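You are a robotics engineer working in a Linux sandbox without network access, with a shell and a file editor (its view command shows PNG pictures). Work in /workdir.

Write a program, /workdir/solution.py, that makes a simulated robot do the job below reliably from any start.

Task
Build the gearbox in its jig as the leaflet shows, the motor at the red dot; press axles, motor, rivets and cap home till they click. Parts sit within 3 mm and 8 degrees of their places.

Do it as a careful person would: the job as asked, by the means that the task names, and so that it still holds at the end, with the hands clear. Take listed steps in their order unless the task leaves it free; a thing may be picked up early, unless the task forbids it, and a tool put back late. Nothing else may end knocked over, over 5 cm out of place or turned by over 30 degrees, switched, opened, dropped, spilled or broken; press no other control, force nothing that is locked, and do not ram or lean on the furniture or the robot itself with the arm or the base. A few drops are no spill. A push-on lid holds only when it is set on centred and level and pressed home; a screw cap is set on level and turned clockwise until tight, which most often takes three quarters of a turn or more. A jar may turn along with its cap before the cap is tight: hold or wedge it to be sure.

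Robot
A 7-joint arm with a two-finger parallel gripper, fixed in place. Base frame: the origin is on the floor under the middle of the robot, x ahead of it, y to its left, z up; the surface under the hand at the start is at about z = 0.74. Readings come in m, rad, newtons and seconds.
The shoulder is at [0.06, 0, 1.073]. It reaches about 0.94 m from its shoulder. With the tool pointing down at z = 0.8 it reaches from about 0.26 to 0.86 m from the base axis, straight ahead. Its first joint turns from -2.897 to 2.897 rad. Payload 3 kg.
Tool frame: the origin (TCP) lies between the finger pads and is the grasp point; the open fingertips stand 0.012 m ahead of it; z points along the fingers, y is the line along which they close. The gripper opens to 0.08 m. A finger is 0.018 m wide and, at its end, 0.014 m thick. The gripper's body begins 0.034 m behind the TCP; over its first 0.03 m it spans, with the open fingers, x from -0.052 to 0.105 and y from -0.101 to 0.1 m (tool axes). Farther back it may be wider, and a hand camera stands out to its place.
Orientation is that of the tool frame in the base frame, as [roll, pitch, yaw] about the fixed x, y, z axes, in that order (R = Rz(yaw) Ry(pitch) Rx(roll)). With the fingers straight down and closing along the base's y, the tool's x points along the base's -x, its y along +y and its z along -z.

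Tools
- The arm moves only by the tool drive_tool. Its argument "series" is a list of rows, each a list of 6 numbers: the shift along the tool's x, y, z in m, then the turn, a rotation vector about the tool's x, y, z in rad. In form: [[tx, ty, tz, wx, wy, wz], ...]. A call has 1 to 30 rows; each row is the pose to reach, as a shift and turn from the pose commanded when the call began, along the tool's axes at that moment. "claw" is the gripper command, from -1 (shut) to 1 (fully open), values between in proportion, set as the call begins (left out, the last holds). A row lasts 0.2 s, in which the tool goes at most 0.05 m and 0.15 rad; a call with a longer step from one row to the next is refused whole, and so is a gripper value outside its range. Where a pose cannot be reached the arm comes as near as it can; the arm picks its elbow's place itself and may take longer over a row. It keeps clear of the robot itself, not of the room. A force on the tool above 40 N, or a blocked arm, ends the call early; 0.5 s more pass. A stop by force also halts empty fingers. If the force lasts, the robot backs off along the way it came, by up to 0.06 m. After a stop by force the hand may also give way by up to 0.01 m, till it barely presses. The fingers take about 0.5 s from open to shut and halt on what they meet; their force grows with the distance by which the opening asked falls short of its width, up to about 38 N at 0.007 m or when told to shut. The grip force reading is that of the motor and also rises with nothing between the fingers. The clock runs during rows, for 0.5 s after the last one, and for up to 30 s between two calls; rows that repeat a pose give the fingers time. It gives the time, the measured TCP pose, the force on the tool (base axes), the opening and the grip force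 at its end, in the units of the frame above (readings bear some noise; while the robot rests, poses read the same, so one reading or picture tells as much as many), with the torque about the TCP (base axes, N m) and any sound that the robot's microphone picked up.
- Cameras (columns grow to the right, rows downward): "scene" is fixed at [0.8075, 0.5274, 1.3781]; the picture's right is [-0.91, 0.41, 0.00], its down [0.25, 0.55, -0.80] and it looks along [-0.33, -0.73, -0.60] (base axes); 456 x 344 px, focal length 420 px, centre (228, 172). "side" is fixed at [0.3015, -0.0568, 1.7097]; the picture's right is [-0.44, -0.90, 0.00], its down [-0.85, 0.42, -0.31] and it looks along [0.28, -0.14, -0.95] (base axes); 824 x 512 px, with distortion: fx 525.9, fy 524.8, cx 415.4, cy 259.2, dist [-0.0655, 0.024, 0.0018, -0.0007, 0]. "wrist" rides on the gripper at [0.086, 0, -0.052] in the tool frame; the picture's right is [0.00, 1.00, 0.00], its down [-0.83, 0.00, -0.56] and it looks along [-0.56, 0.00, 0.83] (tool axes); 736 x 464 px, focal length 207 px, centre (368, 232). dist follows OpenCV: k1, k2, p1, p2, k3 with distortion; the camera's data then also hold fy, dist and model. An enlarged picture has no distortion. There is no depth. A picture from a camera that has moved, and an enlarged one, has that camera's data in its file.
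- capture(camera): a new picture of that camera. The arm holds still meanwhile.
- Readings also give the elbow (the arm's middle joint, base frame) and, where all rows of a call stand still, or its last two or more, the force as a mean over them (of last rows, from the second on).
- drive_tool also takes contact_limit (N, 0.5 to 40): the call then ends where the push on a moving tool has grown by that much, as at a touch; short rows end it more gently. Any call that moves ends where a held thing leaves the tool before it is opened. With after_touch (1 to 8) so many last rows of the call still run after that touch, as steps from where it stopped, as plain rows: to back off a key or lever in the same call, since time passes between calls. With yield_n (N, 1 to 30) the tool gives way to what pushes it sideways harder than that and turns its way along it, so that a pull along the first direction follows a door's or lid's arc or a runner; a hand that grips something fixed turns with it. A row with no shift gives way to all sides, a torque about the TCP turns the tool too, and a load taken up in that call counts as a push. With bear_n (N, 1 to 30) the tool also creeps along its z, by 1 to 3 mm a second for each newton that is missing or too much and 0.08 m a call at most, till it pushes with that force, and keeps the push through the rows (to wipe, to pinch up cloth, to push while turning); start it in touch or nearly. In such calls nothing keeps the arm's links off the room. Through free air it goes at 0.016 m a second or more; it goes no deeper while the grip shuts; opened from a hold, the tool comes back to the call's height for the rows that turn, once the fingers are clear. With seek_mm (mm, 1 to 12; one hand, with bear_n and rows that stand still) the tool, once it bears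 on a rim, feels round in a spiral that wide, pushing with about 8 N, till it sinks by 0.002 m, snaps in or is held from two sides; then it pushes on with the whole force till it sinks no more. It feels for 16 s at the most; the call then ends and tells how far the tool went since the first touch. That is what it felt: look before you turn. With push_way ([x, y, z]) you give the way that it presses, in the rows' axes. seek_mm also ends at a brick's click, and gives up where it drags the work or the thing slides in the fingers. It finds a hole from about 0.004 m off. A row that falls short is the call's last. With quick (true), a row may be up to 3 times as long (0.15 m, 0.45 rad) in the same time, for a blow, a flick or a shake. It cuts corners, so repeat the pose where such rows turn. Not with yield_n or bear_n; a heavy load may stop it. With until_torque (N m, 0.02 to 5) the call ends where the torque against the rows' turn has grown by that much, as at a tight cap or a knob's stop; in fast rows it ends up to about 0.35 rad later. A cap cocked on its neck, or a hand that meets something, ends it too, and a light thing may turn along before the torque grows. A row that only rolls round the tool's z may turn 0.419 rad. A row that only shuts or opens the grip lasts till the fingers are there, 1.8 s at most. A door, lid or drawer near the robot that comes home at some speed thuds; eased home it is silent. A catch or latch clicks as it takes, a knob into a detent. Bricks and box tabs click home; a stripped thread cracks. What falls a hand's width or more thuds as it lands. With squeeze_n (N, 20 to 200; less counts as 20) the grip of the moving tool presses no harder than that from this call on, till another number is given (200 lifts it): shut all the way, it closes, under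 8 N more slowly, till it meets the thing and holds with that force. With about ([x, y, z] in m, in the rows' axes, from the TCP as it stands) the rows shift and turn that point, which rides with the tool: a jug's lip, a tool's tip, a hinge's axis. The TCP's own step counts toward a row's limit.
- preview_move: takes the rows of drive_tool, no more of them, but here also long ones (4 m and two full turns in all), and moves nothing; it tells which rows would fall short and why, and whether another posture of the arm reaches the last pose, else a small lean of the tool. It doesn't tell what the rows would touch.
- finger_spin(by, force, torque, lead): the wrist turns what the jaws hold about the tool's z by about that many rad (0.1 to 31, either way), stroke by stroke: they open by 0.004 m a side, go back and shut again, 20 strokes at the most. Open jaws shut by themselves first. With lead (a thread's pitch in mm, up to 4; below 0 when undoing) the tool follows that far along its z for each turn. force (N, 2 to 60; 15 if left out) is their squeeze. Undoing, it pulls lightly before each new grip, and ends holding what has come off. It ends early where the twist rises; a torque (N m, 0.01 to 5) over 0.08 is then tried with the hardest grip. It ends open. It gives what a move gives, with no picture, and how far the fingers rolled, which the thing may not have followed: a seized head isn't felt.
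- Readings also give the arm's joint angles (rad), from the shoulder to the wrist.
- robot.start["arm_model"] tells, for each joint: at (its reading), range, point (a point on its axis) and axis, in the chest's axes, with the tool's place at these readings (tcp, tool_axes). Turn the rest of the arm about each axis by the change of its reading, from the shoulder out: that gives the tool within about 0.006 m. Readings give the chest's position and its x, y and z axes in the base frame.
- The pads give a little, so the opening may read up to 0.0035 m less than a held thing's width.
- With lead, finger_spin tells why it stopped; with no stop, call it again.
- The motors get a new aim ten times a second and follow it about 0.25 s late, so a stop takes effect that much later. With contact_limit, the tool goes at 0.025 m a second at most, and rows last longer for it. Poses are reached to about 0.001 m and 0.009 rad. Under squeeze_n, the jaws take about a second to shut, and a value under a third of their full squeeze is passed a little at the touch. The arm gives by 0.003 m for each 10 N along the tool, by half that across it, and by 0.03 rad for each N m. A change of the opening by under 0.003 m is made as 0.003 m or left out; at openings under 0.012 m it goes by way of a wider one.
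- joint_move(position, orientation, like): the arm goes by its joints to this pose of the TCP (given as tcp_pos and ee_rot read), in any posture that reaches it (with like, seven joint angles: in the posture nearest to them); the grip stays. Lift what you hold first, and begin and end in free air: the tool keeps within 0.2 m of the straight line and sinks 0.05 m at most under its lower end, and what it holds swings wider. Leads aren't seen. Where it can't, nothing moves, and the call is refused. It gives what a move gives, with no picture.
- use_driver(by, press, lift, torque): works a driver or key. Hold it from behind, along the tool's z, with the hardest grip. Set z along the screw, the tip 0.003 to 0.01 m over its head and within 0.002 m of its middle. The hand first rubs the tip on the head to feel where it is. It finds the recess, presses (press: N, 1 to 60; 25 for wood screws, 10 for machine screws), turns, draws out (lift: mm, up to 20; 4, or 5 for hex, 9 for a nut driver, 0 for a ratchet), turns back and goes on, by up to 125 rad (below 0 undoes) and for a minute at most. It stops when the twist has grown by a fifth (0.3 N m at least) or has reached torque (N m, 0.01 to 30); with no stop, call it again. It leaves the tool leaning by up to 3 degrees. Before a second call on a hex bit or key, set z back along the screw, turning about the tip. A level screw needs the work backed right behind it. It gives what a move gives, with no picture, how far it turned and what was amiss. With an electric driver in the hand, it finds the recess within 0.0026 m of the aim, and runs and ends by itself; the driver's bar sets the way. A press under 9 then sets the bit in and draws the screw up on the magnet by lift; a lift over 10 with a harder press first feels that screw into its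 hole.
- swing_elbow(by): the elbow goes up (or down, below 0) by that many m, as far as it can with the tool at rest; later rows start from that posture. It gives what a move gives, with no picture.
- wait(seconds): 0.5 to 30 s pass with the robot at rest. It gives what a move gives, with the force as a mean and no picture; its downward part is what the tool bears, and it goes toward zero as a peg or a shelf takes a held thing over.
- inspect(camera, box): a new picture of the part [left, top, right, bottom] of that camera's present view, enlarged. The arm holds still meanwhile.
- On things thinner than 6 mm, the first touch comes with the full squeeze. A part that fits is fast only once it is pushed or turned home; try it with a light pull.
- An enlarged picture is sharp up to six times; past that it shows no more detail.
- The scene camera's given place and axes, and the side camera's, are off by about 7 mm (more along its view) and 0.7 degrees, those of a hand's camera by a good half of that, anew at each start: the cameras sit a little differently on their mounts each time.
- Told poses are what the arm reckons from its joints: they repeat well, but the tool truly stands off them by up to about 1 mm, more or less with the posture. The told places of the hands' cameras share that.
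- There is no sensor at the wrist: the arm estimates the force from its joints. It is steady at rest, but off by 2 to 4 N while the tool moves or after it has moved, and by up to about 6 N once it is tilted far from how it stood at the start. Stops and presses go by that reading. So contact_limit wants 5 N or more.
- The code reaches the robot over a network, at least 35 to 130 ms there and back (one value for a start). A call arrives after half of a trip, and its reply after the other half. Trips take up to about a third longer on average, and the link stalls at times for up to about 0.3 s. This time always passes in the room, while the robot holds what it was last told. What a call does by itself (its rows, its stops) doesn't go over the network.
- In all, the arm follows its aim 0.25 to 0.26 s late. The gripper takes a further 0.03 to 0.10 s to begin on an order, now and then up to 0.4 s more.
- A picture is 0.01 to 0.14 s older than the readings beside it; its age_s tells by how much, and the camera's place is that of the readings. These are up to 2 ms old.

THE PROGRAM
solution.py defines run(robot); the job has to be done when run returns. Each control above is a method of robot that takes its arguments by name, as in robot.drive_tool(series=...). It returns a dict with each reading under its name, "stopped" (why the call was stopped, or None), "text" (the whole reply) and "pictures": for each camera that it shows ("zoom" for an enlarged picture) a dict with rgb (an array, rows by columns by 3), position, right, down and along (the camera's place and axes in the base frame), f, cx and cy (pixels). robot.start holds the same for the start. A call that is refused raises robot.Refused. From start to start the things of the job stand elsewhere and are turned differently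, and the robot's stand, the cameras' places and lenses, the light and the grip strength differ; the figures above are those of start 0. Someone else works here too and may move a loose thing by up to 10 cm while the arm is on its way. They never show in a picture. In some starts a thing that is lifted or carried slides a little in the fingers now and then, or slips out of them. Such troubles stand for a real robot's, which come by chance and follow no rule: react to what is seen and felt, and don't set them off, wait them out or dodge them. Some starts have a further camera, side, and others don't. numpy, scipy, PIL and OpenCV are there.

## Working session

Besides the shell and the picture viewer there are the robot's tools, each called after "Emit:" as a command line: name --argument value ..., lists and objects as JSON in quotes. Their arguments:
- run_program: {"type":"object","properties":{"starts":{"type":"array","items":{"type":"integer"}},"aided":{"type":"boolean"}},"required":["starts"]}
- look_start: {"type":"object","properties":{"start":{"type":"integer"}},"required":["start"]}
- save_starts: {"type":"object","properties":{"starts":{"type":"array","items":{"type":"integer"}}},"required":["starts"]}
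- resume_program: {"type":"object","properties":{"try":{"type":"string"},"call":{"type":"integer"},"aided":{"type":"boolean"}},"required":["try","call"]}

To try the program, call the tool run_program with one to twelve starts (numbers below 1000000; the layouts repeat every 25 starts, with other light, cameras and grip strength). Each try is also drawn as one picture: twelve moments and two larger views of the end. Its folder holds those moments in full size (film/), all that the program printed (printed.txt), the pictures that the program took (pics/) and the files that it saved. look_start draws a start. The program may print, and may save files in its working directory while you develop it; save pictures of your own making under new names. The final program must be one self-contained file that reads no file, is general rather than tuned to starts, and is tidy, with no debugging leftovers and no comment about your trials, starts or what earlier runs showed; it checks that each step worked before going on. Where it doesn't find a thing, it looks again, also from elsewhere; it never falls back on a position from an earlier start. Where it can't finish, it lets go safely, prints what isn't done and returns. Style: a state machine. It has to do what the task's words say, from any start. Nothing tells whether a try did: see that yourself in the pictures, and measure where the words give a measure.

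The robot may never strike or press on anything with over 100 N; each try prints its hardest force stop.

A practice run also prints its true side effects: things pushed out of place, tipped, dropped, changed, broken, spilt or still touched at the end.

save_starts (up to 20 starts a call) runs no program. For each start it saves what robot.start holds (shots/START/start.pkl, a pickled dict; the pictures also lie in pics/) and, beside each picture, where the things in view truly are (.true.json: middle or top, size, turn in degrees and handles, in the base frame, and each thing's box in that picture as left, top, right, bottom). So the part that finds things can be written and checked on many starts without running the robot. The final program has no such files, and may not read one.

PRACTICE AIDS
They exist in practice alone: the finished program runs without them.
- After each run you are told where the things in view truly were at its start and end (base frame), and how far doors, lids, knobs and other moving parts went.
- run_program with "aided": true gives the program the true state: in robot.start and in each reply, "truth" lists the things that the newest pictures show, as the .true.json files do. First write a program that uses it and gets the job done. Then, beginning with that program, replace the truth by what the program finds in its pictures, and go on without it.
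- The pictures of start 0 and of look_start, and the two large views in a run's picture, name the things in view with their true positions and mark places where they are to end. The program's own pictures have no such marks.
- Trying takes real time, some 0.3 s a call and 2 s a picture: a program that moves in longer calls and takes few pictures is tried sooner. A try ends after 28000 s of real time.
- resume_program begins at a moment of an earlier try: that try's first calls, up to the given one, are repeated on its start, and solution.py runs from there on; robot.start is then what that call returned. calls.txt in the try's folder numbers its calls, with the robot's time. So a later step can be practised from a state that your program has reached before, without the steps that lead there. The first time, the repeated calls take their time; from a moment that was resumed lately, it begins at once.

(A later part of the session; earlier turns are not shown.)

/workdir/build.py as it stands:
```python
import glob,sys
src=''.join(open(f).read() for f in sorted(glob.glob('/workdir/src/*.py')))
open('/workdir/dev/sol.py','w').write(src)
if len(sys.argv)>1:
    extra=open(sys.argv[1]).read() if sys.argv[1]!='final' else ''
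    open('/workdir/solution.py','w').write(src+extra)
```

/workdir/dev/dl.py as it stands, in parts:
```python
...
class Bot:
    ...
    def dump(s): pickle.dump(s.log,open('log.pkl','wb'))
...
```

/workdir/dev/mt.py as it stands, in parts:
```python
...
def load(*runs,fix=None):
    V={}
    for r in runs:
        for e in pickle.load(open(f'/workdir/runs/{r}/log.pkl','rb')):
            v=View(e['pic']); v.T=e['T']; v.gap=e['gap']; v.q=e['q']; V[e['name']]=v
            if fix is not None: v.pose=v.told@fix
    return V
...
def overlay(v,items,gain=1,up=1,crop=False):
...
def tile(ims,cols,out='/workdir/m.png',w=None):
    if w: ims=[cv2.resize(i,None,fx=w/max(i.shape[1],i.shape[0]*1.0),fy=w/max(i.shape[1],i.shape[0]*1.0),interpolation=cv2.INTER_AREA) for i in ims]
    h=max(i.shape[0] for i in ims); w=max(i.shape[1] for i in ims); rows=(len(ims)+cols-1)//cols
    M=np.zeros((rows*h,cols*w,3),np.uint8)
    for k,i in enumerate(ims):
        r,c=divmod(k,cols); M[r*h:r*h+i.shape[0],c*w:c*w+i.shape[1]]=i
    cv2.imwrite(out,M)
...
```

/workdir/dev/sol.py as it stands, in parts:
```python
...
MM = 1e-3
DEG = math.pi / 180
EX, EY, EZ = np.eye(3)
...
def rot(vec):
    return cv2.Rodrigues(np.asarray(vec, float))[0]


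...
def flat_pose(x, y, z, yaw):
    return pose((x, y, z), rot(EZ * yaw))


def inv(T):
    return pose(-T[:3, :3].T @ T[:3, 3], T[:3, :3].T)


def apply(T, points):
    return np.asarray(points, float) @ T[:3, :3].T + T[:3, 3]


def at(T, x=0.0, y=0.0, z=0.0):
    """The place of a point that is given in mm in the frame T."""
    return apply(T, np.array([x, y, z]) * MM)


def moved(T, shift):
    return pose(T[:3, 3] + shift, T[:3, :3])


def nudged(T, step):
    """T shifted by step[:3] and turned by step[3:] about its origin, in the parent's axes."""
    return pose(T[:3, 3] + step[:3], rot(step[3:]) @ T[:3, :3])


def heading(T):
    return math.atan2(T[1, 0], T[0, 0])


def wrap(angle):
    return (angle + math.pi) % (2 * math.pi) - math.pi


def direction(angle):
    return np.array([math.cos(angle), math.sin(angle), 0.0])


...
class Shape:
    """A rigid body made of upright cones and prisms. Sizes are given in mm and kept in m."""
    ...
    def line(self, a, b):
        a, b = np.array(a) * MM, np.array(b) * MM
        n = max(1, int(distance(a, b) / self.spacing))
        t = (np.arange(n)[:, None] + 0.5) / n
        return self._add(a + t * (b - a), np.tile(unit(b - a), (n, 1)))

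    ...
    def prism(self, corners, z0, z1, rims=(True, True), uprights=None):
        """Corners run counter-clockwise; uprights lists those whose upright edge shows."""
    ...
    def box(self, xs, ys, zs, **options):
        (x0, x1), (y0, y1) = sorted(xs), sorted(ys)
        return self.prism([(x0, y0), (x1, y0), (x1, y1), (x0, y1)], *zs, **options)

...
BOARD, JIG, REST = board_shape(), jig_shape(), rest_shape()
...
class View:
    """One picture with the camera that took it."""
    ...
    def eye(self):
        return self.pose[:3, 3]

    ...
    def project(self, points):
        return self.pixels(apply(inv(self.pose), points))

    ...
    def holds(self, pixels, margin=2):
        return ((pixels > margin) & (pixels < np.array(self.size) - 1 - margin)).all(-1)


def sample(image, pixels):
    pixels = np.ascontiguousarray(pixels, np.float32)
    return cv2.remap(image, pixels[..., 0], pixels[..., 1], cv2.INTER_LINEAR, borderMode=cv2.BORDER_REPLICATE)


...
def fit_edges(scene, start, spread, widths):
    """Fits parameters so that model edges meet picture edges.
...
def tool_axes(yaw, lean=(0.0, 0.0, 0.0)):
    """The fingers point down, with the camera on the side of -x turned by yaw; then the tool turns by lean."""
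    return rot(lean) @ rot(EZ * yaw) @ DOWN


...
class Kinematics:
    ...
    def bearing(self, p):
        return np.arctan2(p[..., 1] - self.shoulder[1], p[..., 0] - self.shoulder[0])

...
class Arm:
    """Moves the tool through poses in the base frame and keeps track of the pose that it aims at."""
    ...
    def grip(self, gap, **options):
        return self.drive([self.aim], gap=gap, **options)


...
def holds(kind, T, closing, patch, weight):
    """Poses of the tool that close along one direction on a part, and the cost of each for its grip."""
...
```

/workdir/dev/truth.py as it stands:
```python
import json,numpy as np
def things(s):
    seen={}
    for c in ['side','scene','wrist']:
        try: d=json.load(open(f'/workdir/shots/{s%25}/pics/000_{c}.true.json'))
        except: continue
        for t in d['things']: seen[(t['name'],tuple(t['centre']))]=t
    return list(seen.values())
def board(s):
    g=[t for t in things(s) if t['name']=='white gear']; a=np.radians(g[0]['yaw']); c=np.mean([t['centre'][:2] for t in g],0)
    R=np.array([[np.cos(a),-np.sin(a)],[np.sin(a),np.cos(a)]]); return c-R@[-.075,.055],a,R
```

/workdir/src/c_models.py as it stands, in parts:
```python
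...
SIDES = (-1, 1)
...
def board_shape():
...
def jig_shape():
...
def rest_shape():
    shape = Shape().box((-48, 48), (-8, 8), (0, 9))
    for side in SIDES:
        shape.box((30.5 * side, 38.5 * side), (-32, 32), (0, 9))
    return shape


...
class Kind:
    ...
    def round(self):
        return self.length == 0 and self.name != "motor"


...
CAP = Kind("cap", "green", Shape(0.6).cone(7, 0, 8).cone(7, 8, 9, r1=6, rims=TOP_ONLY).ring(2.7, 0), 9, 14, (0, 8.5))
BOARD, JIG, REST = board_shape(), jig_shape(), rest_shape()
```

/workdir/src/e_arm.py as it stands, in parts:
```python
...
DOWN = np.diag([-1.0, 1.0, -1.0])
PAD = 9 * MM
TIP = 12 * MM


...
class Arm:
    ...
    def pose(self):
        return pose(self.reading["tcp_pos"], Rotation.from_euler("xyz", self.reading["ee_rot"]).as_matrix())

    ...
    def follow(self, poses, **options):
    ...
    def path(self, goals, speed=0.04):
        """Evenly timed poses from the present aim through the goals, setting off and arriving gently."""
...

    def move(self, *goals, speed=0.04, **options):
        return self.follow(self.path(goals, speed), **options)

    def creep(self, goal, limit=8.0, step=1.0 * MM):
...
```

View /workdir/m.png

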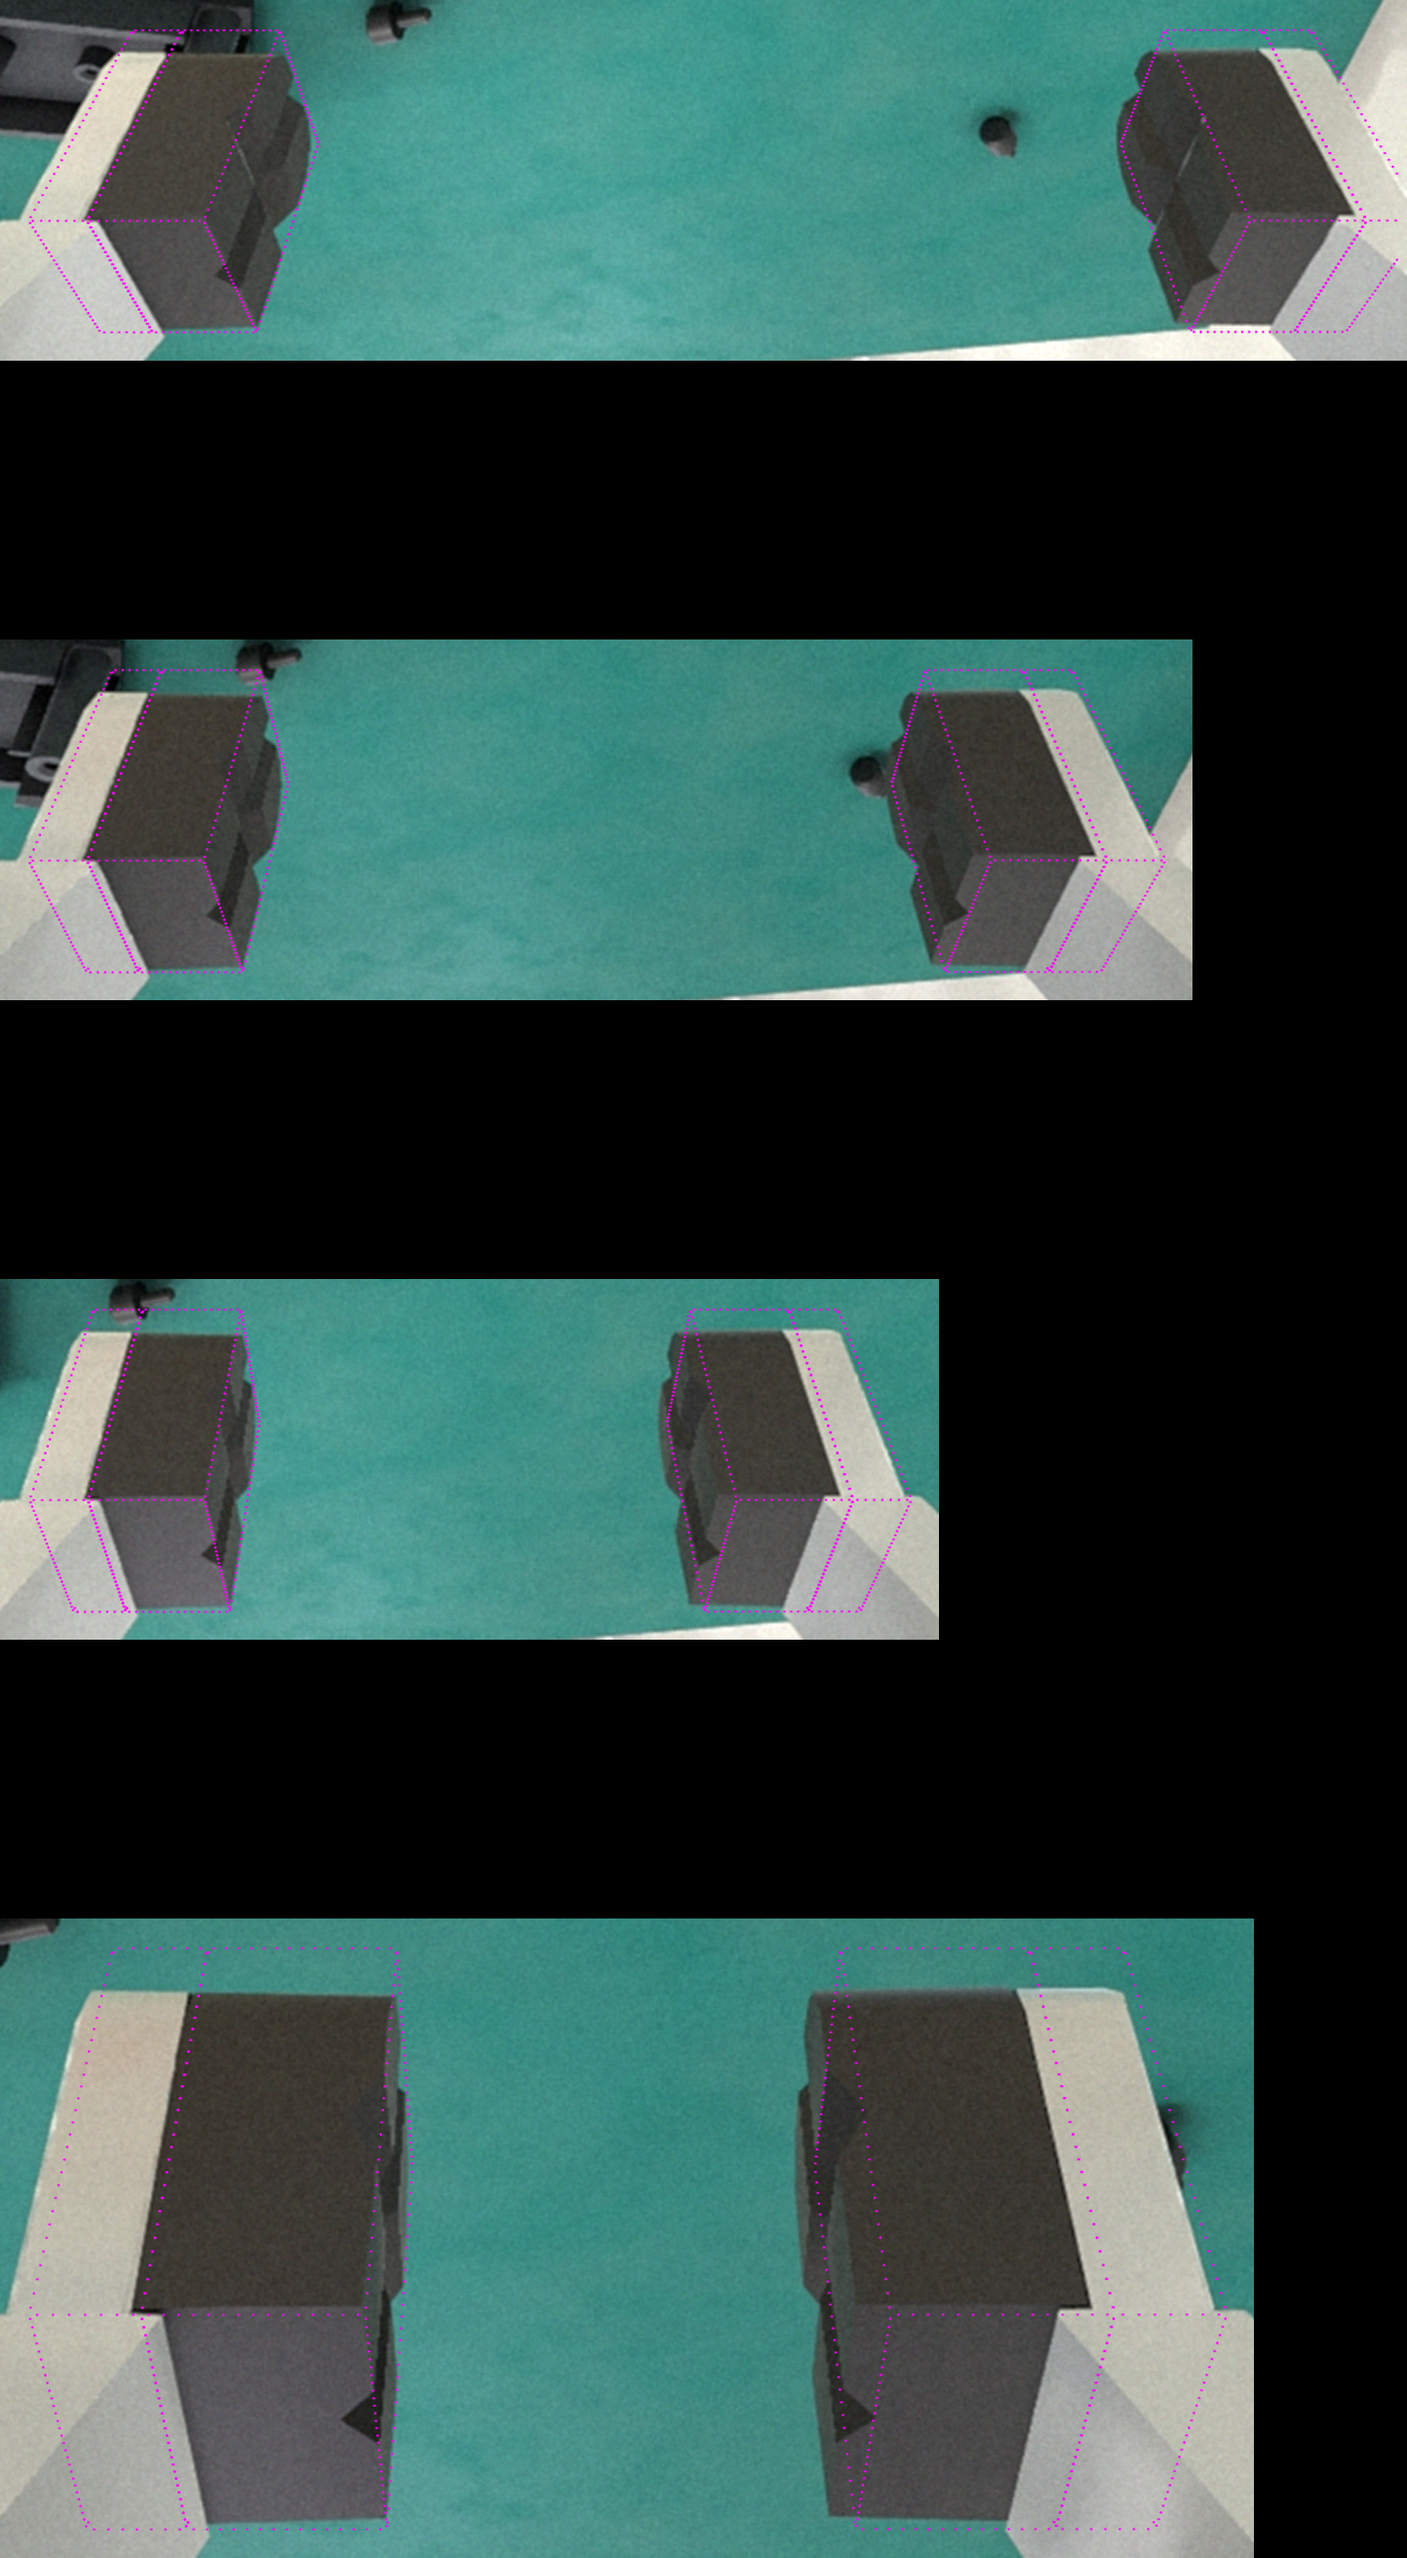

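```bash
cd /workdir/dev && cat > t5.py <<'E'
from mt import *
from truth import *
rows=[]
for s in range(25):
    st=pickle.load(open(f'/workdir/shots/{s}/start.pkl','rb')); c,a,R=board(s); B=flat_pose(*c,.74,a); out=f'{s:2d}'
    for cam in ('scene','wrist','side'):
        v=View(st['pictures'][cam]); 
        for xs,ys,z in(((-140,140),(-40,30),6),((-300,150),(-330,-150),0)):
            X,Y=np.meshgrid(np.arange(*xs,4),np.arange(*ys,4)); px=v.project(apply(B,np.dstack([X,Y,0*X+z])*MM)); ok=v.holds(px)
            col=np.median(sample(v.rgb,px)[ok],0) if ok.sum()>50 else np.zeros(3)
            out+=' %3d %3d %3d |'%tuple(col)
        out+='|'
    print(out,st['pictures']['scene']['f'],st['pictures']['scene'].get('dist'))
E
python t5.py
```

```text
 0 197 177 139 |  34  91  82 || 162 147 118 |  27  76  70 || 180 165 131 |  34  85  78 || 420.4 None
 1 192 161 125 |  33  76  67 || 184 164 130 |  37  80  72 || 189 167 134 |  79  85  79 || 413.2 None
 2 176 151 114 |  35  83  72 || 155 133 101 |  34  77  66 || 177 150 108 | 120 136 124 || 445.5 None
 3 153 134 105 |  26  70  63 || 152 137 108 |  27  68  62 || 143 132 106 |  26  68  63 || 471.1 None
 4 155 138 102 |  95 103  96 || 164 147 110 |  29  77  66 || 186 170 130 |  39  90  79 || 429.0 None
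 5 163 149 117 |  30  80  73 || 158 142 109 |  35  82  73 || 146 134 105 |  69  81  73 || 422.9 None
 6 162 153 121 |  26  74  67 || 178 152 116 |  31  75  65 || 194 175 138 |  40  88  80 || 449.3 None
 7 174 157 121 |  31  81  71 || 163 143 109 |  35  79  69 || 172 154 115 |  40  84  71 || 459.3 None
 8 168 151 118 |  31  83  75 || 149 136 110 |  31  78  73 || 167 156 128 |  35  87  83 || 410.6 None
 9 161 147 117 |  29  78  71 || 172 159 128 |  35  86  80 || 141 129 105 |  30  70  66 || 443.0 None
10 171 162 133 |  26  78  73 || 170 160 127 |  30  80  72 || 178 167 137 |  34  84  78 || 469.9 None
11 181 164 136 |  31  80  75 || 170 151 120 |  32  75  69 || 172 169 147 |  79  98  98 || 467.3 None
12 172 153 121 |  34  81  74 || 175 162 126 |  32  87  78 || 176 158 125 |  35  84  76 || 472.6 None
13 146 132 105 |  26  73  66 || 142 126 100 |  30  71  65 || 141 124 100 |  28  68  63 || 472.6 None
14 162 147 120 |  26  71  66 || 138 130 108 |  22  61  58 || 177 163 135 |  33  77  73 || 472.6 None
15 162 146 112 |  29  76  67 || 166 146 120 |  31  79  74 || 172 161 131 |  40  90  84 || 408.2 None
16 162 139 104 |  30  75  65 || 170 147 110 |  36  80  69 || 152 138 106 |  36  78  70 || 455.4 None
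17 176 159 123 |  33  85  75 || 180 167 132 |  38  92  84 || 158 140 106 |  30  76  66 || 471.2 None
18 194 177 142 |  37  95  87 || 162 149 119 |  33  83  74 || 174 164 132 |  44  88  82 || 447.9 None
19 130 116  90 |  22  63  56 || 153 138 107 |  32  78  70 || 135 123  98 |  28  68  62 || 450.8 None
20 143 131 103 |  24  66  60 || 152 137 107 |  25  66  60 || 146 133 105 |  25  65  59 || 472.6 None
21 176 151 113 |  31  76  65 || 179 161 124 |  33  81  71 || 190 163 124 |  43  86  75 || 415.6 None
22 157 143 115 |  29  78  73 || 173 153 118 |  36  87  77 || 160 140 107 |  36  78  69 || 386.0 None
23 155 141 114 |  25  69  64 || 163 158 130 |  34  80  77 || 172 158 130 |  42  81  78 || 472.6 None
24 154 133  99 |  27  71  61 || 140 122  92 |  27  67  58 || 172 150 113 |  36  83  72 || 470.6 None
```

```bash
cd /workdir && python - <<'E'
s=open('src/c_models.py').read()
s=s.replace('''BOARD, JIG, REST = board_shape(), jig_shape(), rest_shape()
''','''BOARD, JIG, REST = board_shape(), jig_shape(), rest_shape()

# A finger, with x outward from its pad and y toward its tip: what it hides, and the edges that show best.
FINGER = Shape().box((0, 14.5), (-6.5, 11.5), (-9, 9)).prism([(8, -6), (12, -40), (28, -40), (28, -20), (15, -5)], -11, 11)
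PALM = Shape().box((-53, 22), (-104, 104), (-100, -34))
''')
open('src/c_models.py','w').write(s)
s=open('src/e_arm.py').read()
s=s.replace('''    def move(self, *goals, speed=0.04, **options):
        return self.follow(self.path(goals, speed), **options)
''','''    def move(self, *goals, speed=0.04, rest=0, **options):
        poses = self.path(goals, speed)
        return self.follow(poses + poses[-1:] * rest, **options)
''')
s=s.replace('''PAD = 9 * MM
TIP = 12 * MM
''','')
open('src/e_arm.py','w').write(s)
E
cat > src/g_eyes.py <<'E'


# ---------------------------------------------------------------- the hand's camera

def finger_poses(tool, gap):
    return [tool @ pose((0, side * gap / 2, 0), np.column_stack([side * EY, EZ, side * EX])) for side in SIDES]


class Eyes:
    """Takes pictures with the wrist camera and knows how that camera truly sits on the hand."""

    def __init__(self, robot, arm):
        self.robot, self.arm = robot, arm
        self.lens = View(robot.start["pictures"]["wrist"])
        self.mount = inv(arm.pose) @ self.lens.told
        self.fix = np.eye(4)
        self.gains = np.ones(3, np.float32)
        self.adopt(self.lens)

    def camera(self, tool):
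        return tool @ self.mount @ self.fix

    def adopt(self, view):
        view.tool = view.told @ inv(self.mount)
        view.gap = self.arm.gap
        view.hand = [(FINGER, T) for T in finger_poses(view.tool, view.gap)] + [(PALM, view.tool)]
        return self.correct(view)

    def correct(self, view):
        view.pose = view.told @ self.fix
        view.gains = self.gains
        return view

    def look(self, points, margin=0.0):
        """An enlarged picture that shows the points with a margin (m) round them."""
        local = apply(inv(self.camera(self.arm.pose)), np.atleast_2d(points))
        pixels, size = self.lens.pixels(local) + 0.5, np.array(self.lens.size)
        span = np.ptp(pixels, axis=0) + 2 * margin * self.lens.f / np.median(local[:, 2])
        span = size * np.clip((span / size).max(), 1 / 6, 1)
        corner = np.clip((pixels.min(0) + pixels.max(0) - span) / 2, 0, size - span)
        reply = self.robot.inspect(camera="wrist", box=[*map(float, corner), *map(float, corner + span)])
        return self.adopt(View(reply["pictures"]["zoom"]))


# ---------------------------------------------------------------- finding the bench

TABLE = 0.74


def chroma(rgb):
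    """Logarithms of red and of blue over green, and the brightness."""
    logs = np.log(rgb.astype(np.float32) + 4)
    return logs[..., 0] - logs[..., 1], logs[..., 2] - logs[..., 1], rgb.max(-1)


def grid(T, xs, ys, cell, z=0.0):
    """Points (m) over a rectangle that is given in mm in the frame T."""
    x, y = np.meshgrid(np.arange(*xs, cell), np.arange(*ys, cell))
    return apply(T, np.dstack([x, y, 0 * x + z]) * MM)


def best_match(layers, cell, step):
    """Where, and turned how, some templates match their maps best. A layer is (map, template, weight);
    a template tells for x and y in mm whether a place belongs to it. Gives score, column, row, angle."""
    x, y = np.meshgrid(*[np.arange(-(210 // cell), 210 // cell + 1) * cell] * 2)
    best = (-np.inf,)
    for angle in np.arange(0, 360, step) * DEG:
        u, v = x * math.cos(angle) + y * math.sin(angle), y * math.cos(angle) - x * math.sin(angle)
        score = 0
        for values, template, weight in layers:
            kernel = template(u, v).astype(np.float32)
            score = score + weight * cv2.filter2D(values.astype(np.float32), -1, kernel / kernel.sum(),
                                                  borderType=cv2.BORDER_CONSTANT)
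        row, column = np.unravel_index(score.argmax(), score.shape)
        best = max(best, (float(score.max()), column, row, angle))
    return best


def within(half_x, half_y):
    return lambda x, y: (np.abs(x) < half_x) & (np.abs(y) < half_y)


def round_about(half_x, half_y, width):
    return lambda x, y: within(half_x + width, half_y + width)(x, y) & ~within(half_x, half_y)(x, y)


def spot_board(view):
    """The beige board on its green mat, roughly, from any one picture: a score up to 2 and a pose."""
    points = grid(flat_pose(0, 0, TABLE, 0), (-1000, 1000), (-1000, 1000), 10, 4)
    pixels = view.project(points)
    red, blue, bright = chroma(sample(view.rgb, pixels))
    shown = view.holds(pixels)
    beige = shown & (red > -0.03) & (red < 0.3) & (blue > -0.5) & (blue < -0.12) & (bright > 60)
    mat = shown & (red < -0.45) & (blue > -0.35) & (blue < 0.15)
    score, column, row, angle = best_match([(beige, within(155, 85), 1.2), (mat, round_about(155, 85, 25), 0.8),
                                            (beige, round_about(155, 85, 25), -0.8)], 10, 5)
    x, y, _ = points[row, column]
    if np.cross(direction(angle), (x, y, 0))[2] < 0:
        angle += math.pi
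    return score, flat_pose(x, y, TABLE, angle)
E
python build.py && cd dev && cat > t6.py <<'E'
from mt import *
from truth import *
import time
for s in range(25):
    st=pickle.load(open(f'/workdir/shots/{s}/start.pkl','rb')); c,a,R=board(s); out=f'{s:2d}'; t=time.time()
    for cam in ('scene','wrist','side'):
        sc,B=spot_board(View(st['pictures'][cam])); out+=' | %.2f %4.0f %4.0f %4.0f'%(sc,*(B[:2,3]-c)*1000,wrap(heading(B)-a)/DEG)
    print(out,round(time.time()-t,1))
E
python t6.py
```

```text
 0 | 1.65   23   -0    4 | 1.47    3  -10    4 | 1.62   13   -0   -1 1.1
 1 | 1.61   -5    6    0 | 1.56    5   -4    0 | 1.67    5   -4    0 1.1
 2 | 1.80    7   -5   -0 | 1.28  -13   15   -0 | 1.78   -3   -5   -0 1.1
 3 | 1.74   -5  -24    0 | 1.60    5   -4    0 | 1.76    5   -4    0 1.1
 4 | 1.75   -5  -14    0 | 1.47   15  -14    0 | 1.78   -5    6    0 1.1
 5 | 1.65    6   -1    1 | 1.67    6   -1    1 | 1.71  -14   19    1 1.1
 6 | 1.48   20   -3    0 | 1.51    0   -3    0 | 1.72  -10    7    0 1.1
 7 | 1.56    0  -23    0 | 1.49  -10  -13    0 | 1.90  -10   -3    0 1.1
 8 | 1.74   -7   -6    1 | 1.24   13  -46    6 | 1.86   -7    4    1 1.1
 9 | 1.55   10    8    0 | 1.20    0  -22    0 | 1.81    0   -2    0 1.1
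10 | 1.56   15   -4    0 | 1.64  -15   -4    0 | 1.67    5    6    0 1.1
11 | 1.65  -10    7    0 | 1.51    0   -3    0 | 1.80    0   -3    0 1.1
12 | 1.76  -20   17    0 | 1.49    0   -3    0 | 1.81  -10   -3    0 1.1
13 | 1.57   10  -13    0 | 1.64    0   -3    0 | 1.85  -10   -3    0 1.1
14 | 1.50   10    7    0 | 1.56  -10    7    0 | 1.84  -10   -3    0 1.1
15 | 1.71   -5    6    0 | 1.29   -5    6    0 | 1.73    5    6    0 1.1
16 | 1.68    0   -2    0 | 1.47    0   -2    0 | 1.84    0   -2    0 1.1
17 | 1.57  -23    4   -1 | 1.38   -3    4    4 | 1.67  -13   14   -1 1.1
18 | 1.67    0    0    0 | 1.39    0  -10    0 | 1.69  -10  -10    0 1.1
19 | 1.52   10  -13    0 | 1.46   10   -3    0 | 1.83    0    7    0 1.1
20 | 1.56    4   20    0 | 1.24    4    0   -0 | 1.87   -6    0    0 1.1
21 | 1.59  -10  -13    0 | 1.56    0   -3    0 | 1.82    0   -3    0 1.1
22 | 1.67  -18   14    0 | 1.56   -8   -6    0 | 1.75    2   14    0 1.1
23 | 1.74  -10   -3    0 | 1.66    0   -3    0 | 1.80  -10    7    0 1.1
24 | 1.75   10   17    0 | 1.16  -10   -3    0 | 1.87    0   -3    0 1.1
```

```bash
cd /workdir && cat > dev/e2.py <<'E'


def run(robot):
    import pickle
    arm = Arm(robot); eyes = Eyes(robot, arm)
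    score, board = max((spot_board(View(robot.start['pictures'][c])) for c in ('scene', 'wrist')), key=lambda s: s[0])
    log = []
    def keep(name, v):
        pic = dict(rgb=v.rgb, f=v.f, cx=v.centre[0] + .5, cy=v.centre[1] + .5, position=v.told[:3, 3], right=v.told[:3, 0], down=v.told[:3, 1], along=v.told[:3, 2])
        log.append(dict(name=name, pic=pic, T=v.tool, gap=v.gap, q=arm.reading['joint angles']))
    R = tool_axes(heading(board) + 90 * DEG)
    def clamp(p):
        d = p - arm.joints.shoulder; r = math.hypot(*d[:2])
        return p - max(0, r - 0.76) * direction(arm.joints.bearing(p))
    st = [(-280, -400), (-280, -250), (-280, -100), (-100, -100), (80, -100), (80, -250), (-100, -250), (80, -400), (-100, -400)]
    for i, (x, y) in enumerate(st):
        s = arm.move(pose(clamp(at(board, x, y + 87, 200)), R), rest=2)
        if s: print(i, s)
        v = eyes.adopt(View(robot.inspect(camera='wrist', box=[152, 17, 584, 17 + 432 * 464 / 736])['pictures']['zoom']))
        keep(f's{i}', v)
    for gap in (0.07, 0.016):
        arm.move(pose(at(board, -150, -330, 80), R), gap=gap, rest=3)
        pts = np.vstack([apply(T, FINGER.blocks[0]) for T in finger_poses(arm.pose, arm.gap)])
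        keep(f'f{int(gap*1000)}', eyes.look(pts, 0.008))
    if int(robot.start['tcp_pos'][0] * 1e4) % 3 == 0:
        c = at(board, -120, -60, 0)
        for k, (yaw, tilt) in enumerate(((0, 30), (80, 25), (80, -25), (170, 0), (-80, 25), (-80, -20))):
            Rk = tool_axes(heading(board) + (90 + yaw) * DEG) @ rot(EY * tilt * DEG)
            s = arm.move(pose(c + EZ * 0.1 + (Rk[:, 0] * (1, 1, 0)) * (-0.04 if tilt <= 0 else 0.04), Rk), rest=2)
            if s: print('c', k, s)
            keep(f'c{k}', eyes.look(c, 0.1))
    pickle.dump(log, open('log.pkl', 'wb'))
    pickle.dump(robot.start, open('start.pkl', 'wb'))
    print(arm.reading['joint angles'])
E
python build.py dev/e2.py
```

```text
(no output)
```

Emit:
run_program --starts '[100,101,102,110]'

```text
start 100: the program ran to its end; ended at 54 s after 35 calls; force stops 0; side effects: none; picture: runs/014_start100/film.png
truly, at the start (base frame, m): grey gear case middle [0.498, -0.107, 0.757], turned 71.0 degrees; white gear middle [0.76, -0.104, 0.758], turned -89.0 degrees; white gear middle [0.761, -0.154, 0.758], turned -89.0 degrees; white gear middle [0.761, -0.204, 0.758], turned -89.0 degrees; orange output gear middle [0.688, -0.258, 0.762], turned -163.0 degrees; long red sleeve middle [0.619, -0.009, 0.756], turned -57.0 degrees; middle yellow sleeve middle [0.729, -0.353, 0.752], turned -143.0 degrees; short blue sleeve middle [0.755, -0.361, 0.75], turned -95.0 degrees; blue top plate middle [0.569, -0.345, 0.75], turned -91.0 degrees; black feed roller middle [0.693, -0.087, 0.752], turned -121.0 degrees; small motor middle [0.643, -0.067, 0.751], turned 91.0 degrees; black push rivet middle [0.493, -0.217, 0.745], turned -80.0 degrees; black push rivet middle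 [0.812, -0.291, 0.745], turned -42.0 degrees; black push rivet middle [0.586, -0.424, 0.745], turned -89.0 degrees; black push rivet middle [0.406, -0.381, 0.745], turned -155.0 degrees; green shaft cap middle [0.643, -0.384, 0.75], turned -6.0 degrees
truly, at the end (base frame, m): grey gear case middle [0.498, -0.107, 0.757], turned 71.0 degrees; white gear middle [0.76, -0.104, 0.758], turned -89.0 degrees; white gear middle [0.761, -0.154, 0.758], turned -89.0 degrees; white gear middle [0.761, -0.204, 0.758], turned -89.0 degrees; orange output gear middle [0.688, -0.258, 0.762], turned -163.0 degrees; long red sleeve middle [0.619, -0.009, 0.756], turned -57.0 degrees; middle yellow sleeve middle [0.729, -0.353, 0.752], turned -143.0 degrees; short blue sleeve middle [0.755, -0.361, 0.75], turned -95.0 degrees; blue top plate middle [0.569, -0.345, 0.75], turned -91.0 degrees; black feed roller middle [0.693, -0.087, 0.752], turned -121.0 degrees; steel axle middle [0.647, -0.105, 0.762], turned -89.0 degrees; steel axle middle [0.647, -0.141, 0.762], turned -89.0 degrees; steel axle middle [0.648, -0.177, 0.762], turned -89.0 degrees; steel axle middle [0.649, -0.213, 0.762], turned -89.0 degrees; small motor middle [0.643, -0.067, 0.751], turned 91.0 degrees; black push rivet middle [0.493, -0.217, 0.745], turned -80.0 degrees
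[0.485, 0.637, -0.7, 2.101, 0.159, 0.403, 1.08]

start 101: the program ran to its end; ended at 29 s after 22 calls; force stops 0; side effects: none; picture: runs/014_start101/film.png
truly, at the start (base frame, m): grey gear case middle [0.462, 0.252, 0.757], turned -137.0 degrees; white gear middle [0.656, 0.511, 0.758], turned -45.0 degrees; white gear middle [0.691, 0.476, 0.758], turned -45.0 degrees; white gear middle [0.727, 0.44, 0.758], turned -45.0 degrees; orange output gear middle [0.762, 0.405, 0.77], turned -45.0 degrees; long red sleeve middle [0.837, 0.356, 0.754], turned 160.0 degrees; middle yellow sleeve middle [0.633, 0.411, 0.752], turned -148.0 degrees; short blue sleeve middle [0.723, 0.324, 0.75], turned 23.0 degrees; blue top plate middle [0.71, 0.185, 0.75], turned -47.0 degrees; black feed roller middle [0.604, 0.181, 0.746], turned 57.0 degrees; small motor middle [0.584, 0.56, 0.748], turned -15.0 degrees; black push rivet middle [0.653, 0.147, 0.745], turned -164.0 degrees; black push rivet middle [0.536, 0.422, 0.746], turned -148.0 degrees; black push rivet middle [0.356, 0.448, 0.745], turned -130.0 degrees; black push rivet middle [0.591, 0.315, 0.745], turned -152.0 degrees; green shaft cap middle [0.86, 0.216, 0.744], turned 169.0 degrees
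truly, at the end (base frame, m): grey gear case middle [0.462, 0.252, 0.757], turned -137.0 degrees; white gear middle [0.656, 0.511, 0.758], turned -45.0 degrees; white gear middle [0.691, 0.476, 0.758], turned -45.0 degrees; white gear middle [0.727, 0.44, 0.758], turned -45.0 degrees; orange output gear middle [0.762, 0.405, 0.77], turned -45.0 degrees; long red sleeve middle [0.837, 0.356, 0.754], turned 160.0 degrees; middle yellow sleeve middle [0.633, 0.411, 0.752], turned -148.0 degrees; short blue sleeve middle [0.723, 0.324, 0.75], turned 23.0 degrees; blue top plate middle [0.71, 0.185, 0.75], turned -47.0 degrees; black feed roller middle [0.604, 0.181, 0.746], turned 57.0 degrees; steel axle middle [0.575, 0.432, 0.762], turned -45.0 degrees; small motor middle [0.584, 0.56, 0.748], turned -15.0 degrees; black push rivet middle [0.653, 0.147, 0.745], turned -164.0 degrees; black push rivet middle [0.536, 0.422, 0.746], turned -148.0 degrees; black push rivet middle [0.356, 0.448, 0.745], turned -130.0 degrees; black push rivet middle [0.591, 0.315, 0.745], turned -152.0 degrees
[0.553, 0.145, 0.18, 2.724, -0.087, 0.276, 0.03]

start 102: the program ran to its end; ended at 28 s after 22 calls; force stops 0; side effects: none; picture: runs/014_start102/film.png
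truly, at the start (base frame, m): grey gear case middle [0.282, -0.402, 0.757], turned 112.0 degrees; white gear middle [0.511, -0.585, 0.758], turned -135.0 degrees; white gear middle [0.475, -0.621, 0.758], turned -135.0 degrees; white gear middle [0.44, -0.656, 0.758], turned -135.0 degrees; orange output gear middle [0.376, -0.67, 0.762], turned 91.0 degrees; long red sleeve middle [0.372, -0.371, 0.748], turned -127.0 degrees; middle yellow sleeve middle [0.459, -0.692, 0.746], turned 52.0 degrees; short blue sleeve middle [0.344, -0.563, 0.75], turned 80.0 degrees; blue top plate middle [0.193, -0.562, 0.75], turned -132.0 degrees; black feed roller middle [0.096, -0.609, 0.746], turned 161.0 degrees; small motor middle [0.489, -0.486, 0.748], turned 64.0 degrees; black push rivet middle [0.219, -0.765, 0.745], turned 113.0 degrees; black push rivet middle [0.242, -0.679, 0.751], turned 33.0 degrees; black push rivet middle [0.405, -0.594, 0.751], turned -74.0 degrees; black push rivet middle [0.425, -0.543, 0.751], turned 12.0 degrees; green shaft cap middle [0.142, -0.703, 0.744], turned 88.0 degrees
truly, at the end (base frame, m): grey gear case middle [0.282, -0.402, 0.757], turned 112.0 degrees; white gear middle [0.511, -0.585, 0.758], turned -135.0 degrees; white gear middle [0.475, -0.621, 0.758], turned -135.0 degrees; white gear middle [0.44, -0.656, 0.758], turned -135.0 degrees; orange output gear middle [0.376, -0.67, 0.762], turned 91.0 degrees; long red sleeve middle [0.372, -0.371, 0.748], turned -127.0 degrees; middle yellow sleeve middle [0.459, -0.692, 0.746], turned 52.0 degrees; short blue sleeve middle [0.344, -0.563, 0.75], turned 80.0 degrees; blue top plate middle [0.193, -0.562, 0.75], turned -132.0 degrees; black feed roller middle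 [0.096, -0.609, 0.746], turned 161.0 degrees; steel axle middle [0.432, -0.505, 0.762], turned -135.0 degrees; steel axle middle [0.406, -0.53, 0.762], turned -135.0 degrees; small motor middle [0.489, -0.486, 0.748], turned 64.0 degrees; black push rivet middle [0.219, -0.765, 0.745], turned 113.0 degrees; black push rivet middle [0.242, -0.679, 0.751], turned 33.0 degrees; black push rivet middle [0.405, -0.594, 0.751], turned -74.0 degrees
[-1.676, 0.044, 0.668, 2.897, -0.136, 0.216, -0.086]

start 110: the program ran to its end; ended at 28 s after 22 calls; force stops 0; side effects: none; picture: runs/014_start110/film.png
truly, at the start (base frame, m): grey gear case middle [0.9, 0.278, 0.757], turned 50.0 degrees; white gear middle [0.656, 0.511, 0.758], turned -45.0 degrees; white gear middle [0.691, 0.476, 0.758], turned -45.0 degrees; white gear middle [0.727, 0.44, 0.758], turned -45.0 degrees; orange output gear middle [0.745, 0.355, 0.762], turned 40.0 degrees; long red sleeve middle [0.56, 0.538, 0.748], turned 144.0 degrees; middle yellow sleeve middle [0.495, 0.197, 0.746], turned 33.0 degrees; short blue sleeve middle [0.502, 0.372, 0.744], turned 133.0 degrees; blue top plate middle [0.655, 0.181, 0.75], turned -22.0 degrees; black feed roller middle [0.55, 0.311, 0.746], turned -81.0 degrees; small motor middle [0.54, 0.503, 0.748], turned 44.0 degrees; black push rivet middle [0.596, 0.6, 0.745], turned 25.0 degrees; black push rivet middle [0.774, 0.316, 0.751], turned -36.0 degrees; black push rivet middle [0.599, 0.362, 0.746], turned -99.0 degrees; black push rivet middle [0.493, 0.589, 0.745], turned -123.0 degrees; green shaft cap middle [0.803, 0.284, 0.75], turned -153.0 degrees
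truly, at the end (base frame, m): grey gear case middle [0.9, 0.278, 0.757], turned 50.0 degrees; white gear middle [0.656, 0.511, 0.758], turned -45.0 degrees; white gear middle [0.691, 0.476, 0.758], turned -45.0 degrees; white gear middle [0.727, 0.44, 0.758], turned -45.0 degrees; orange output gear middle [0.745, 0.355, 0.762], turned 40.0 degrees; long red sleeve middle [0.56, 0.538, 0.748], turned 144.0 degrees; middle yellow sleeve middle [0.495, 0.197, 0.746], turned 33.0 degrees; short blue sleeve middle [0.502, 0.372, 0.744], turned 133.0 degrees; blue top plate middle [0.655, 0.181, 0.75], turned -22.0 degrees; black feed roller middle [0.55, 0.311, 0.746], turned -81.0 degrees; steel axle middle [0.575, 0.432, 0.762], turned -45.0 degrees; steel axle middle [0.601, 0.406, 0.762], turned -45.0 degrees; small motor middle [0.54, 0.503, 0.748], turned 44.0 degrees; black push rivet middle [0.596, 0.6, 0.745], turned 25.0 degrees; black push rivet middle [0.774, 0.316, 0.751], turned -36.0 degrees; black push rivet middle [0.599, 0.362, 0.746], turned -99.0 degrees
[0.222, 0.178, 0.426, 2.691, -0.244, 0.297, 0.093]
```

```bash
ls /workdir/runs | tail -5
```

```text
013_start0
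014_start100
014_start101
014_start102
014_start110
```

```bash
cd /workdir/dev && cat > t7.py <<'E'
from mt import *
V=load('014_start110')
tile([v.rgb[:,:,::-1] for v in V.values()],3,w=600)
E
python t7.py
```

```text
(no output)
```

View /workdir/m.png

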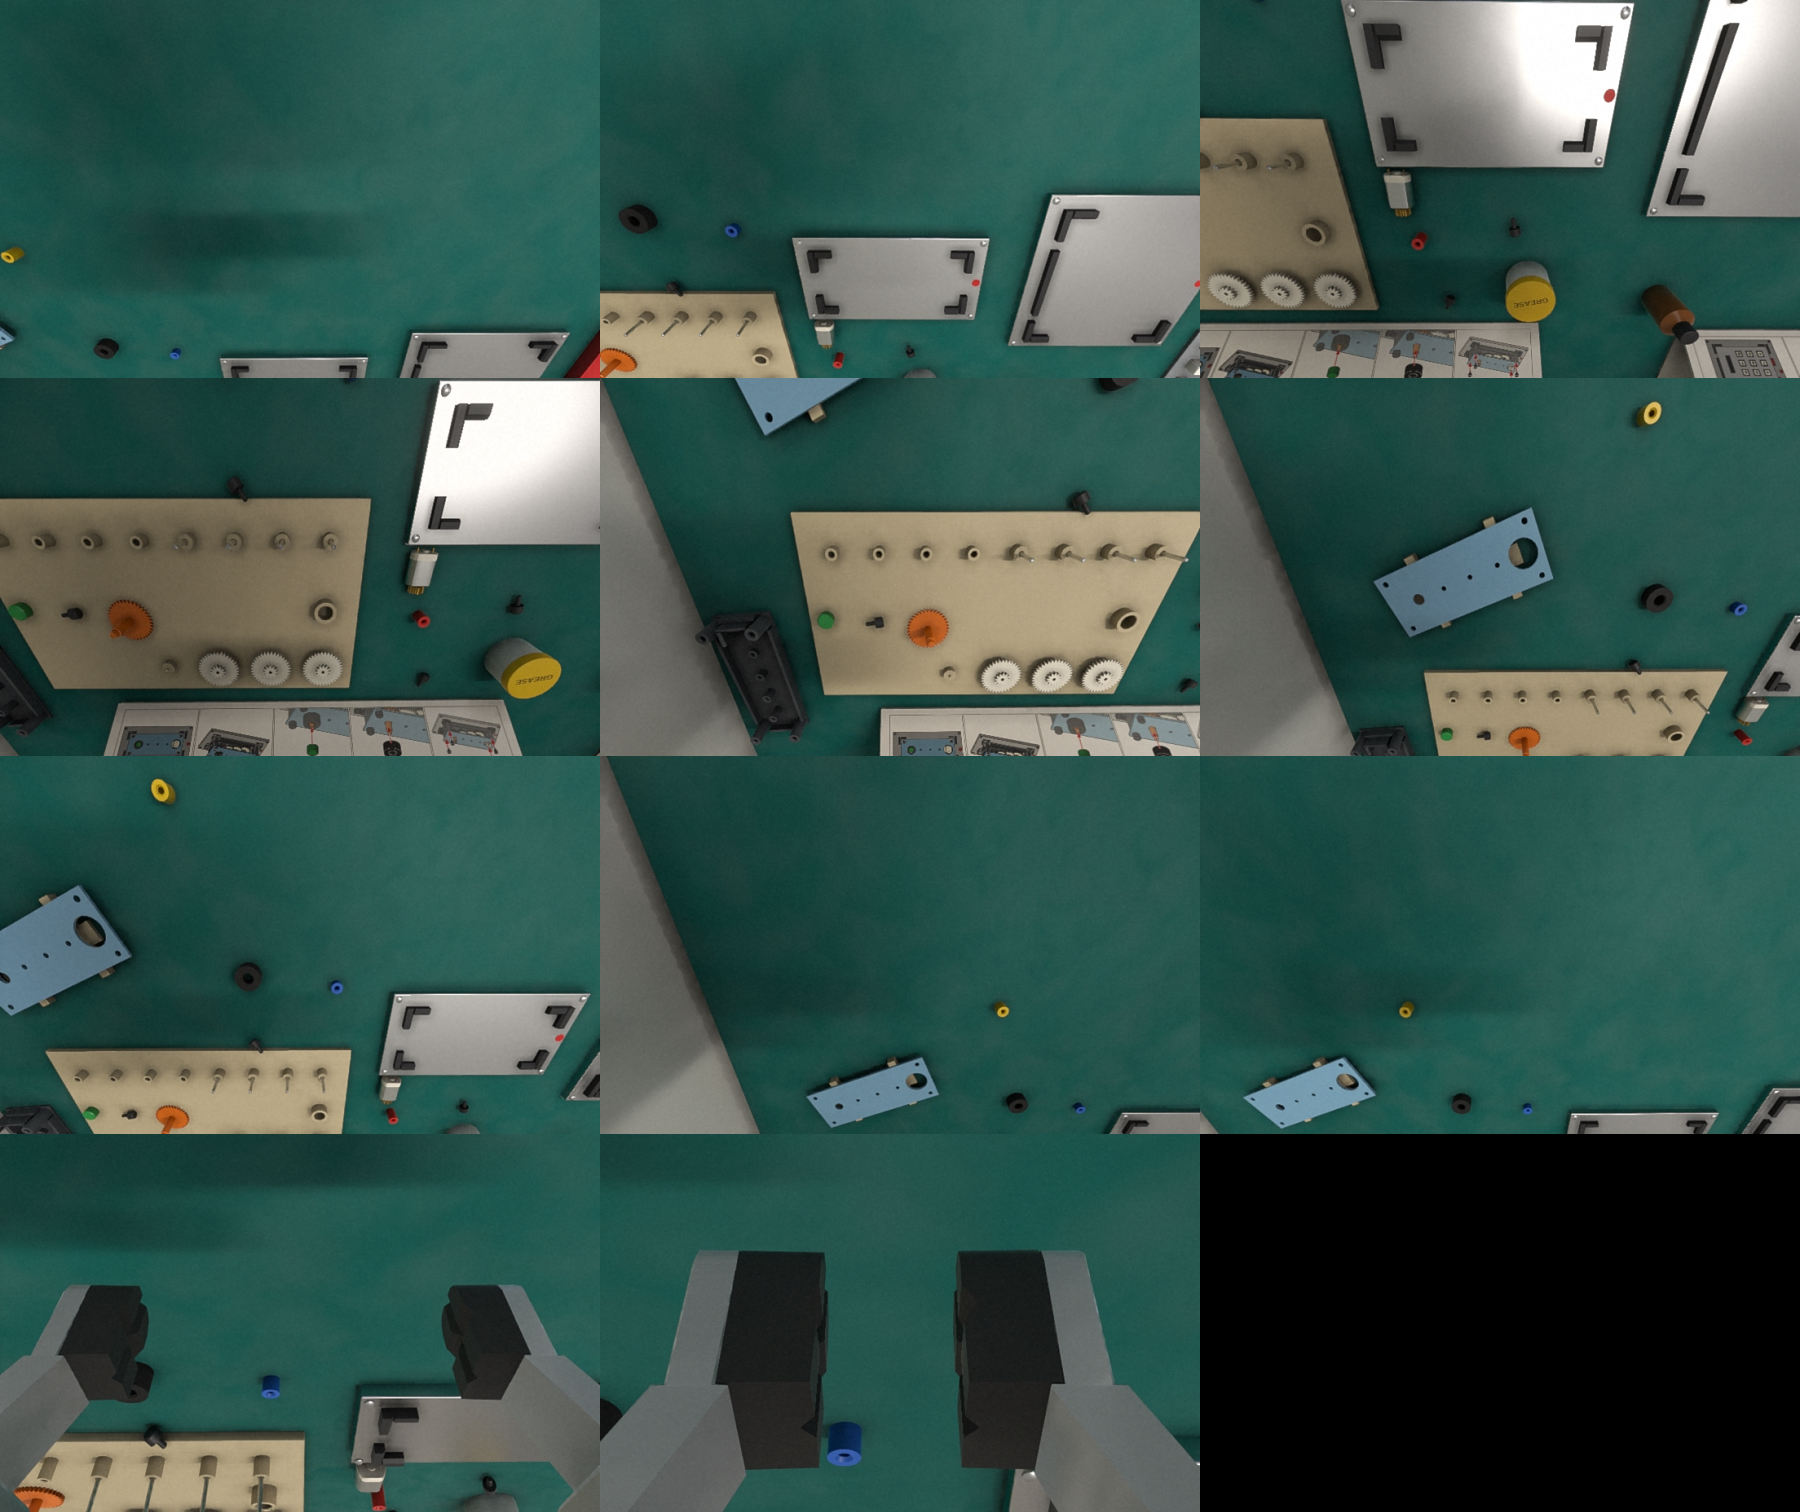

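```bash
cd /workdir
cd dev && cat > t8.py <<'E'
from mt import *
from truth import *
import time
def finger_lines(d):
    s=Shape(0.5)
    s.line((1.5,d['tz'],d['tx']),(12.5,d['tz'],d['tx']))
    s.line((d['b0'],-5,d['w']),(d['b1'],9,d['w']))
    s.line((d['o0'],-5,d['w']),(d['o1'],8,d['w']))
    s.line((1.5,d['r'],d['w']),(8,d['r'],d['w']))
    s.line((1.5,d['r'],-d['w']),(8,d['r'],-d['w']))
    s.line((d['c0'],d['r'],7),(d['c1'],d['r'],-8))
    return s
D=dict(tz=11,tx=8,b0=9.3,b1=9.4,o0=14.2,o1=14,w=8.75,r=-6,c0=8.4,c1=8.4)
def get(s,run):
    V=load(f'{run}_start{s}'); c,a,R=board(s)
    for v in V.values(): v.hand=[(FINGER,T) for T in finger_poses(v.T,v.gap)]+[(PALM,v.T)]
    return V,flat_pose(*c,.74,a)
if __name__=='__main__':
    V,B=get(100,'014'); J=flat_pose(.62055,.04785,.74,-89.72*DEG)
    vs=[v for n,v in V.items() if n[0] in 'sc']; nv=len(vs)
    def scene(x):
        fix=nudged(np.eye(4),x[:6]); out=[]
        for k,v in enumerate(vs):
            C=moved(v.told@fix,x[14+3*k:17+3*k])
            out+=[(v,BOARD,nudged(B,np.r_[x[6:9],0,0,x[9]]),(),C),(v,JIG,nudged(J,np.r_[x[10:13],0,0,x[13]]),(),C)]
        return out
    t=time.time()
    x,m=fit_edges(scene,np.zeros(14+3*nv),np.r_[[5e-3]*3,[1e-2]*3,[5e-3]*3,.02,[5e-3]*3,.02,[2e-5]*(3*nv)],(4,3,2,1.5,1,.6,.4,.3))
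    print(m,x[:3]*1000,x[3:6]/DEG,x[6:9]*1000,x[10:13]*1000,time.time()-t)
    fix=nudged(np.eye(4),x[:6]); pickle.dump(fix,open('fix100.pkl','wb'))
    ims=[]
    for n in('f70','f16'):
        v=V[n]; v.pose=v.told@fix; v.hand=[]; ims.append(overlay(v,[(finger_lines(D),T) for T in finger_poses(v.T,v.gap)],1.6,up=2,crop=True))
    tile(ims,1)
E
python t8.py
```

```text
0.6551505584760128 [-6.118 -2.616  3.145] [ 0.189 -0.167 -0.009] [-0.974 -0.759  0.66 ] [-1.25  -0.812  0.796] 2.170290470123291
```

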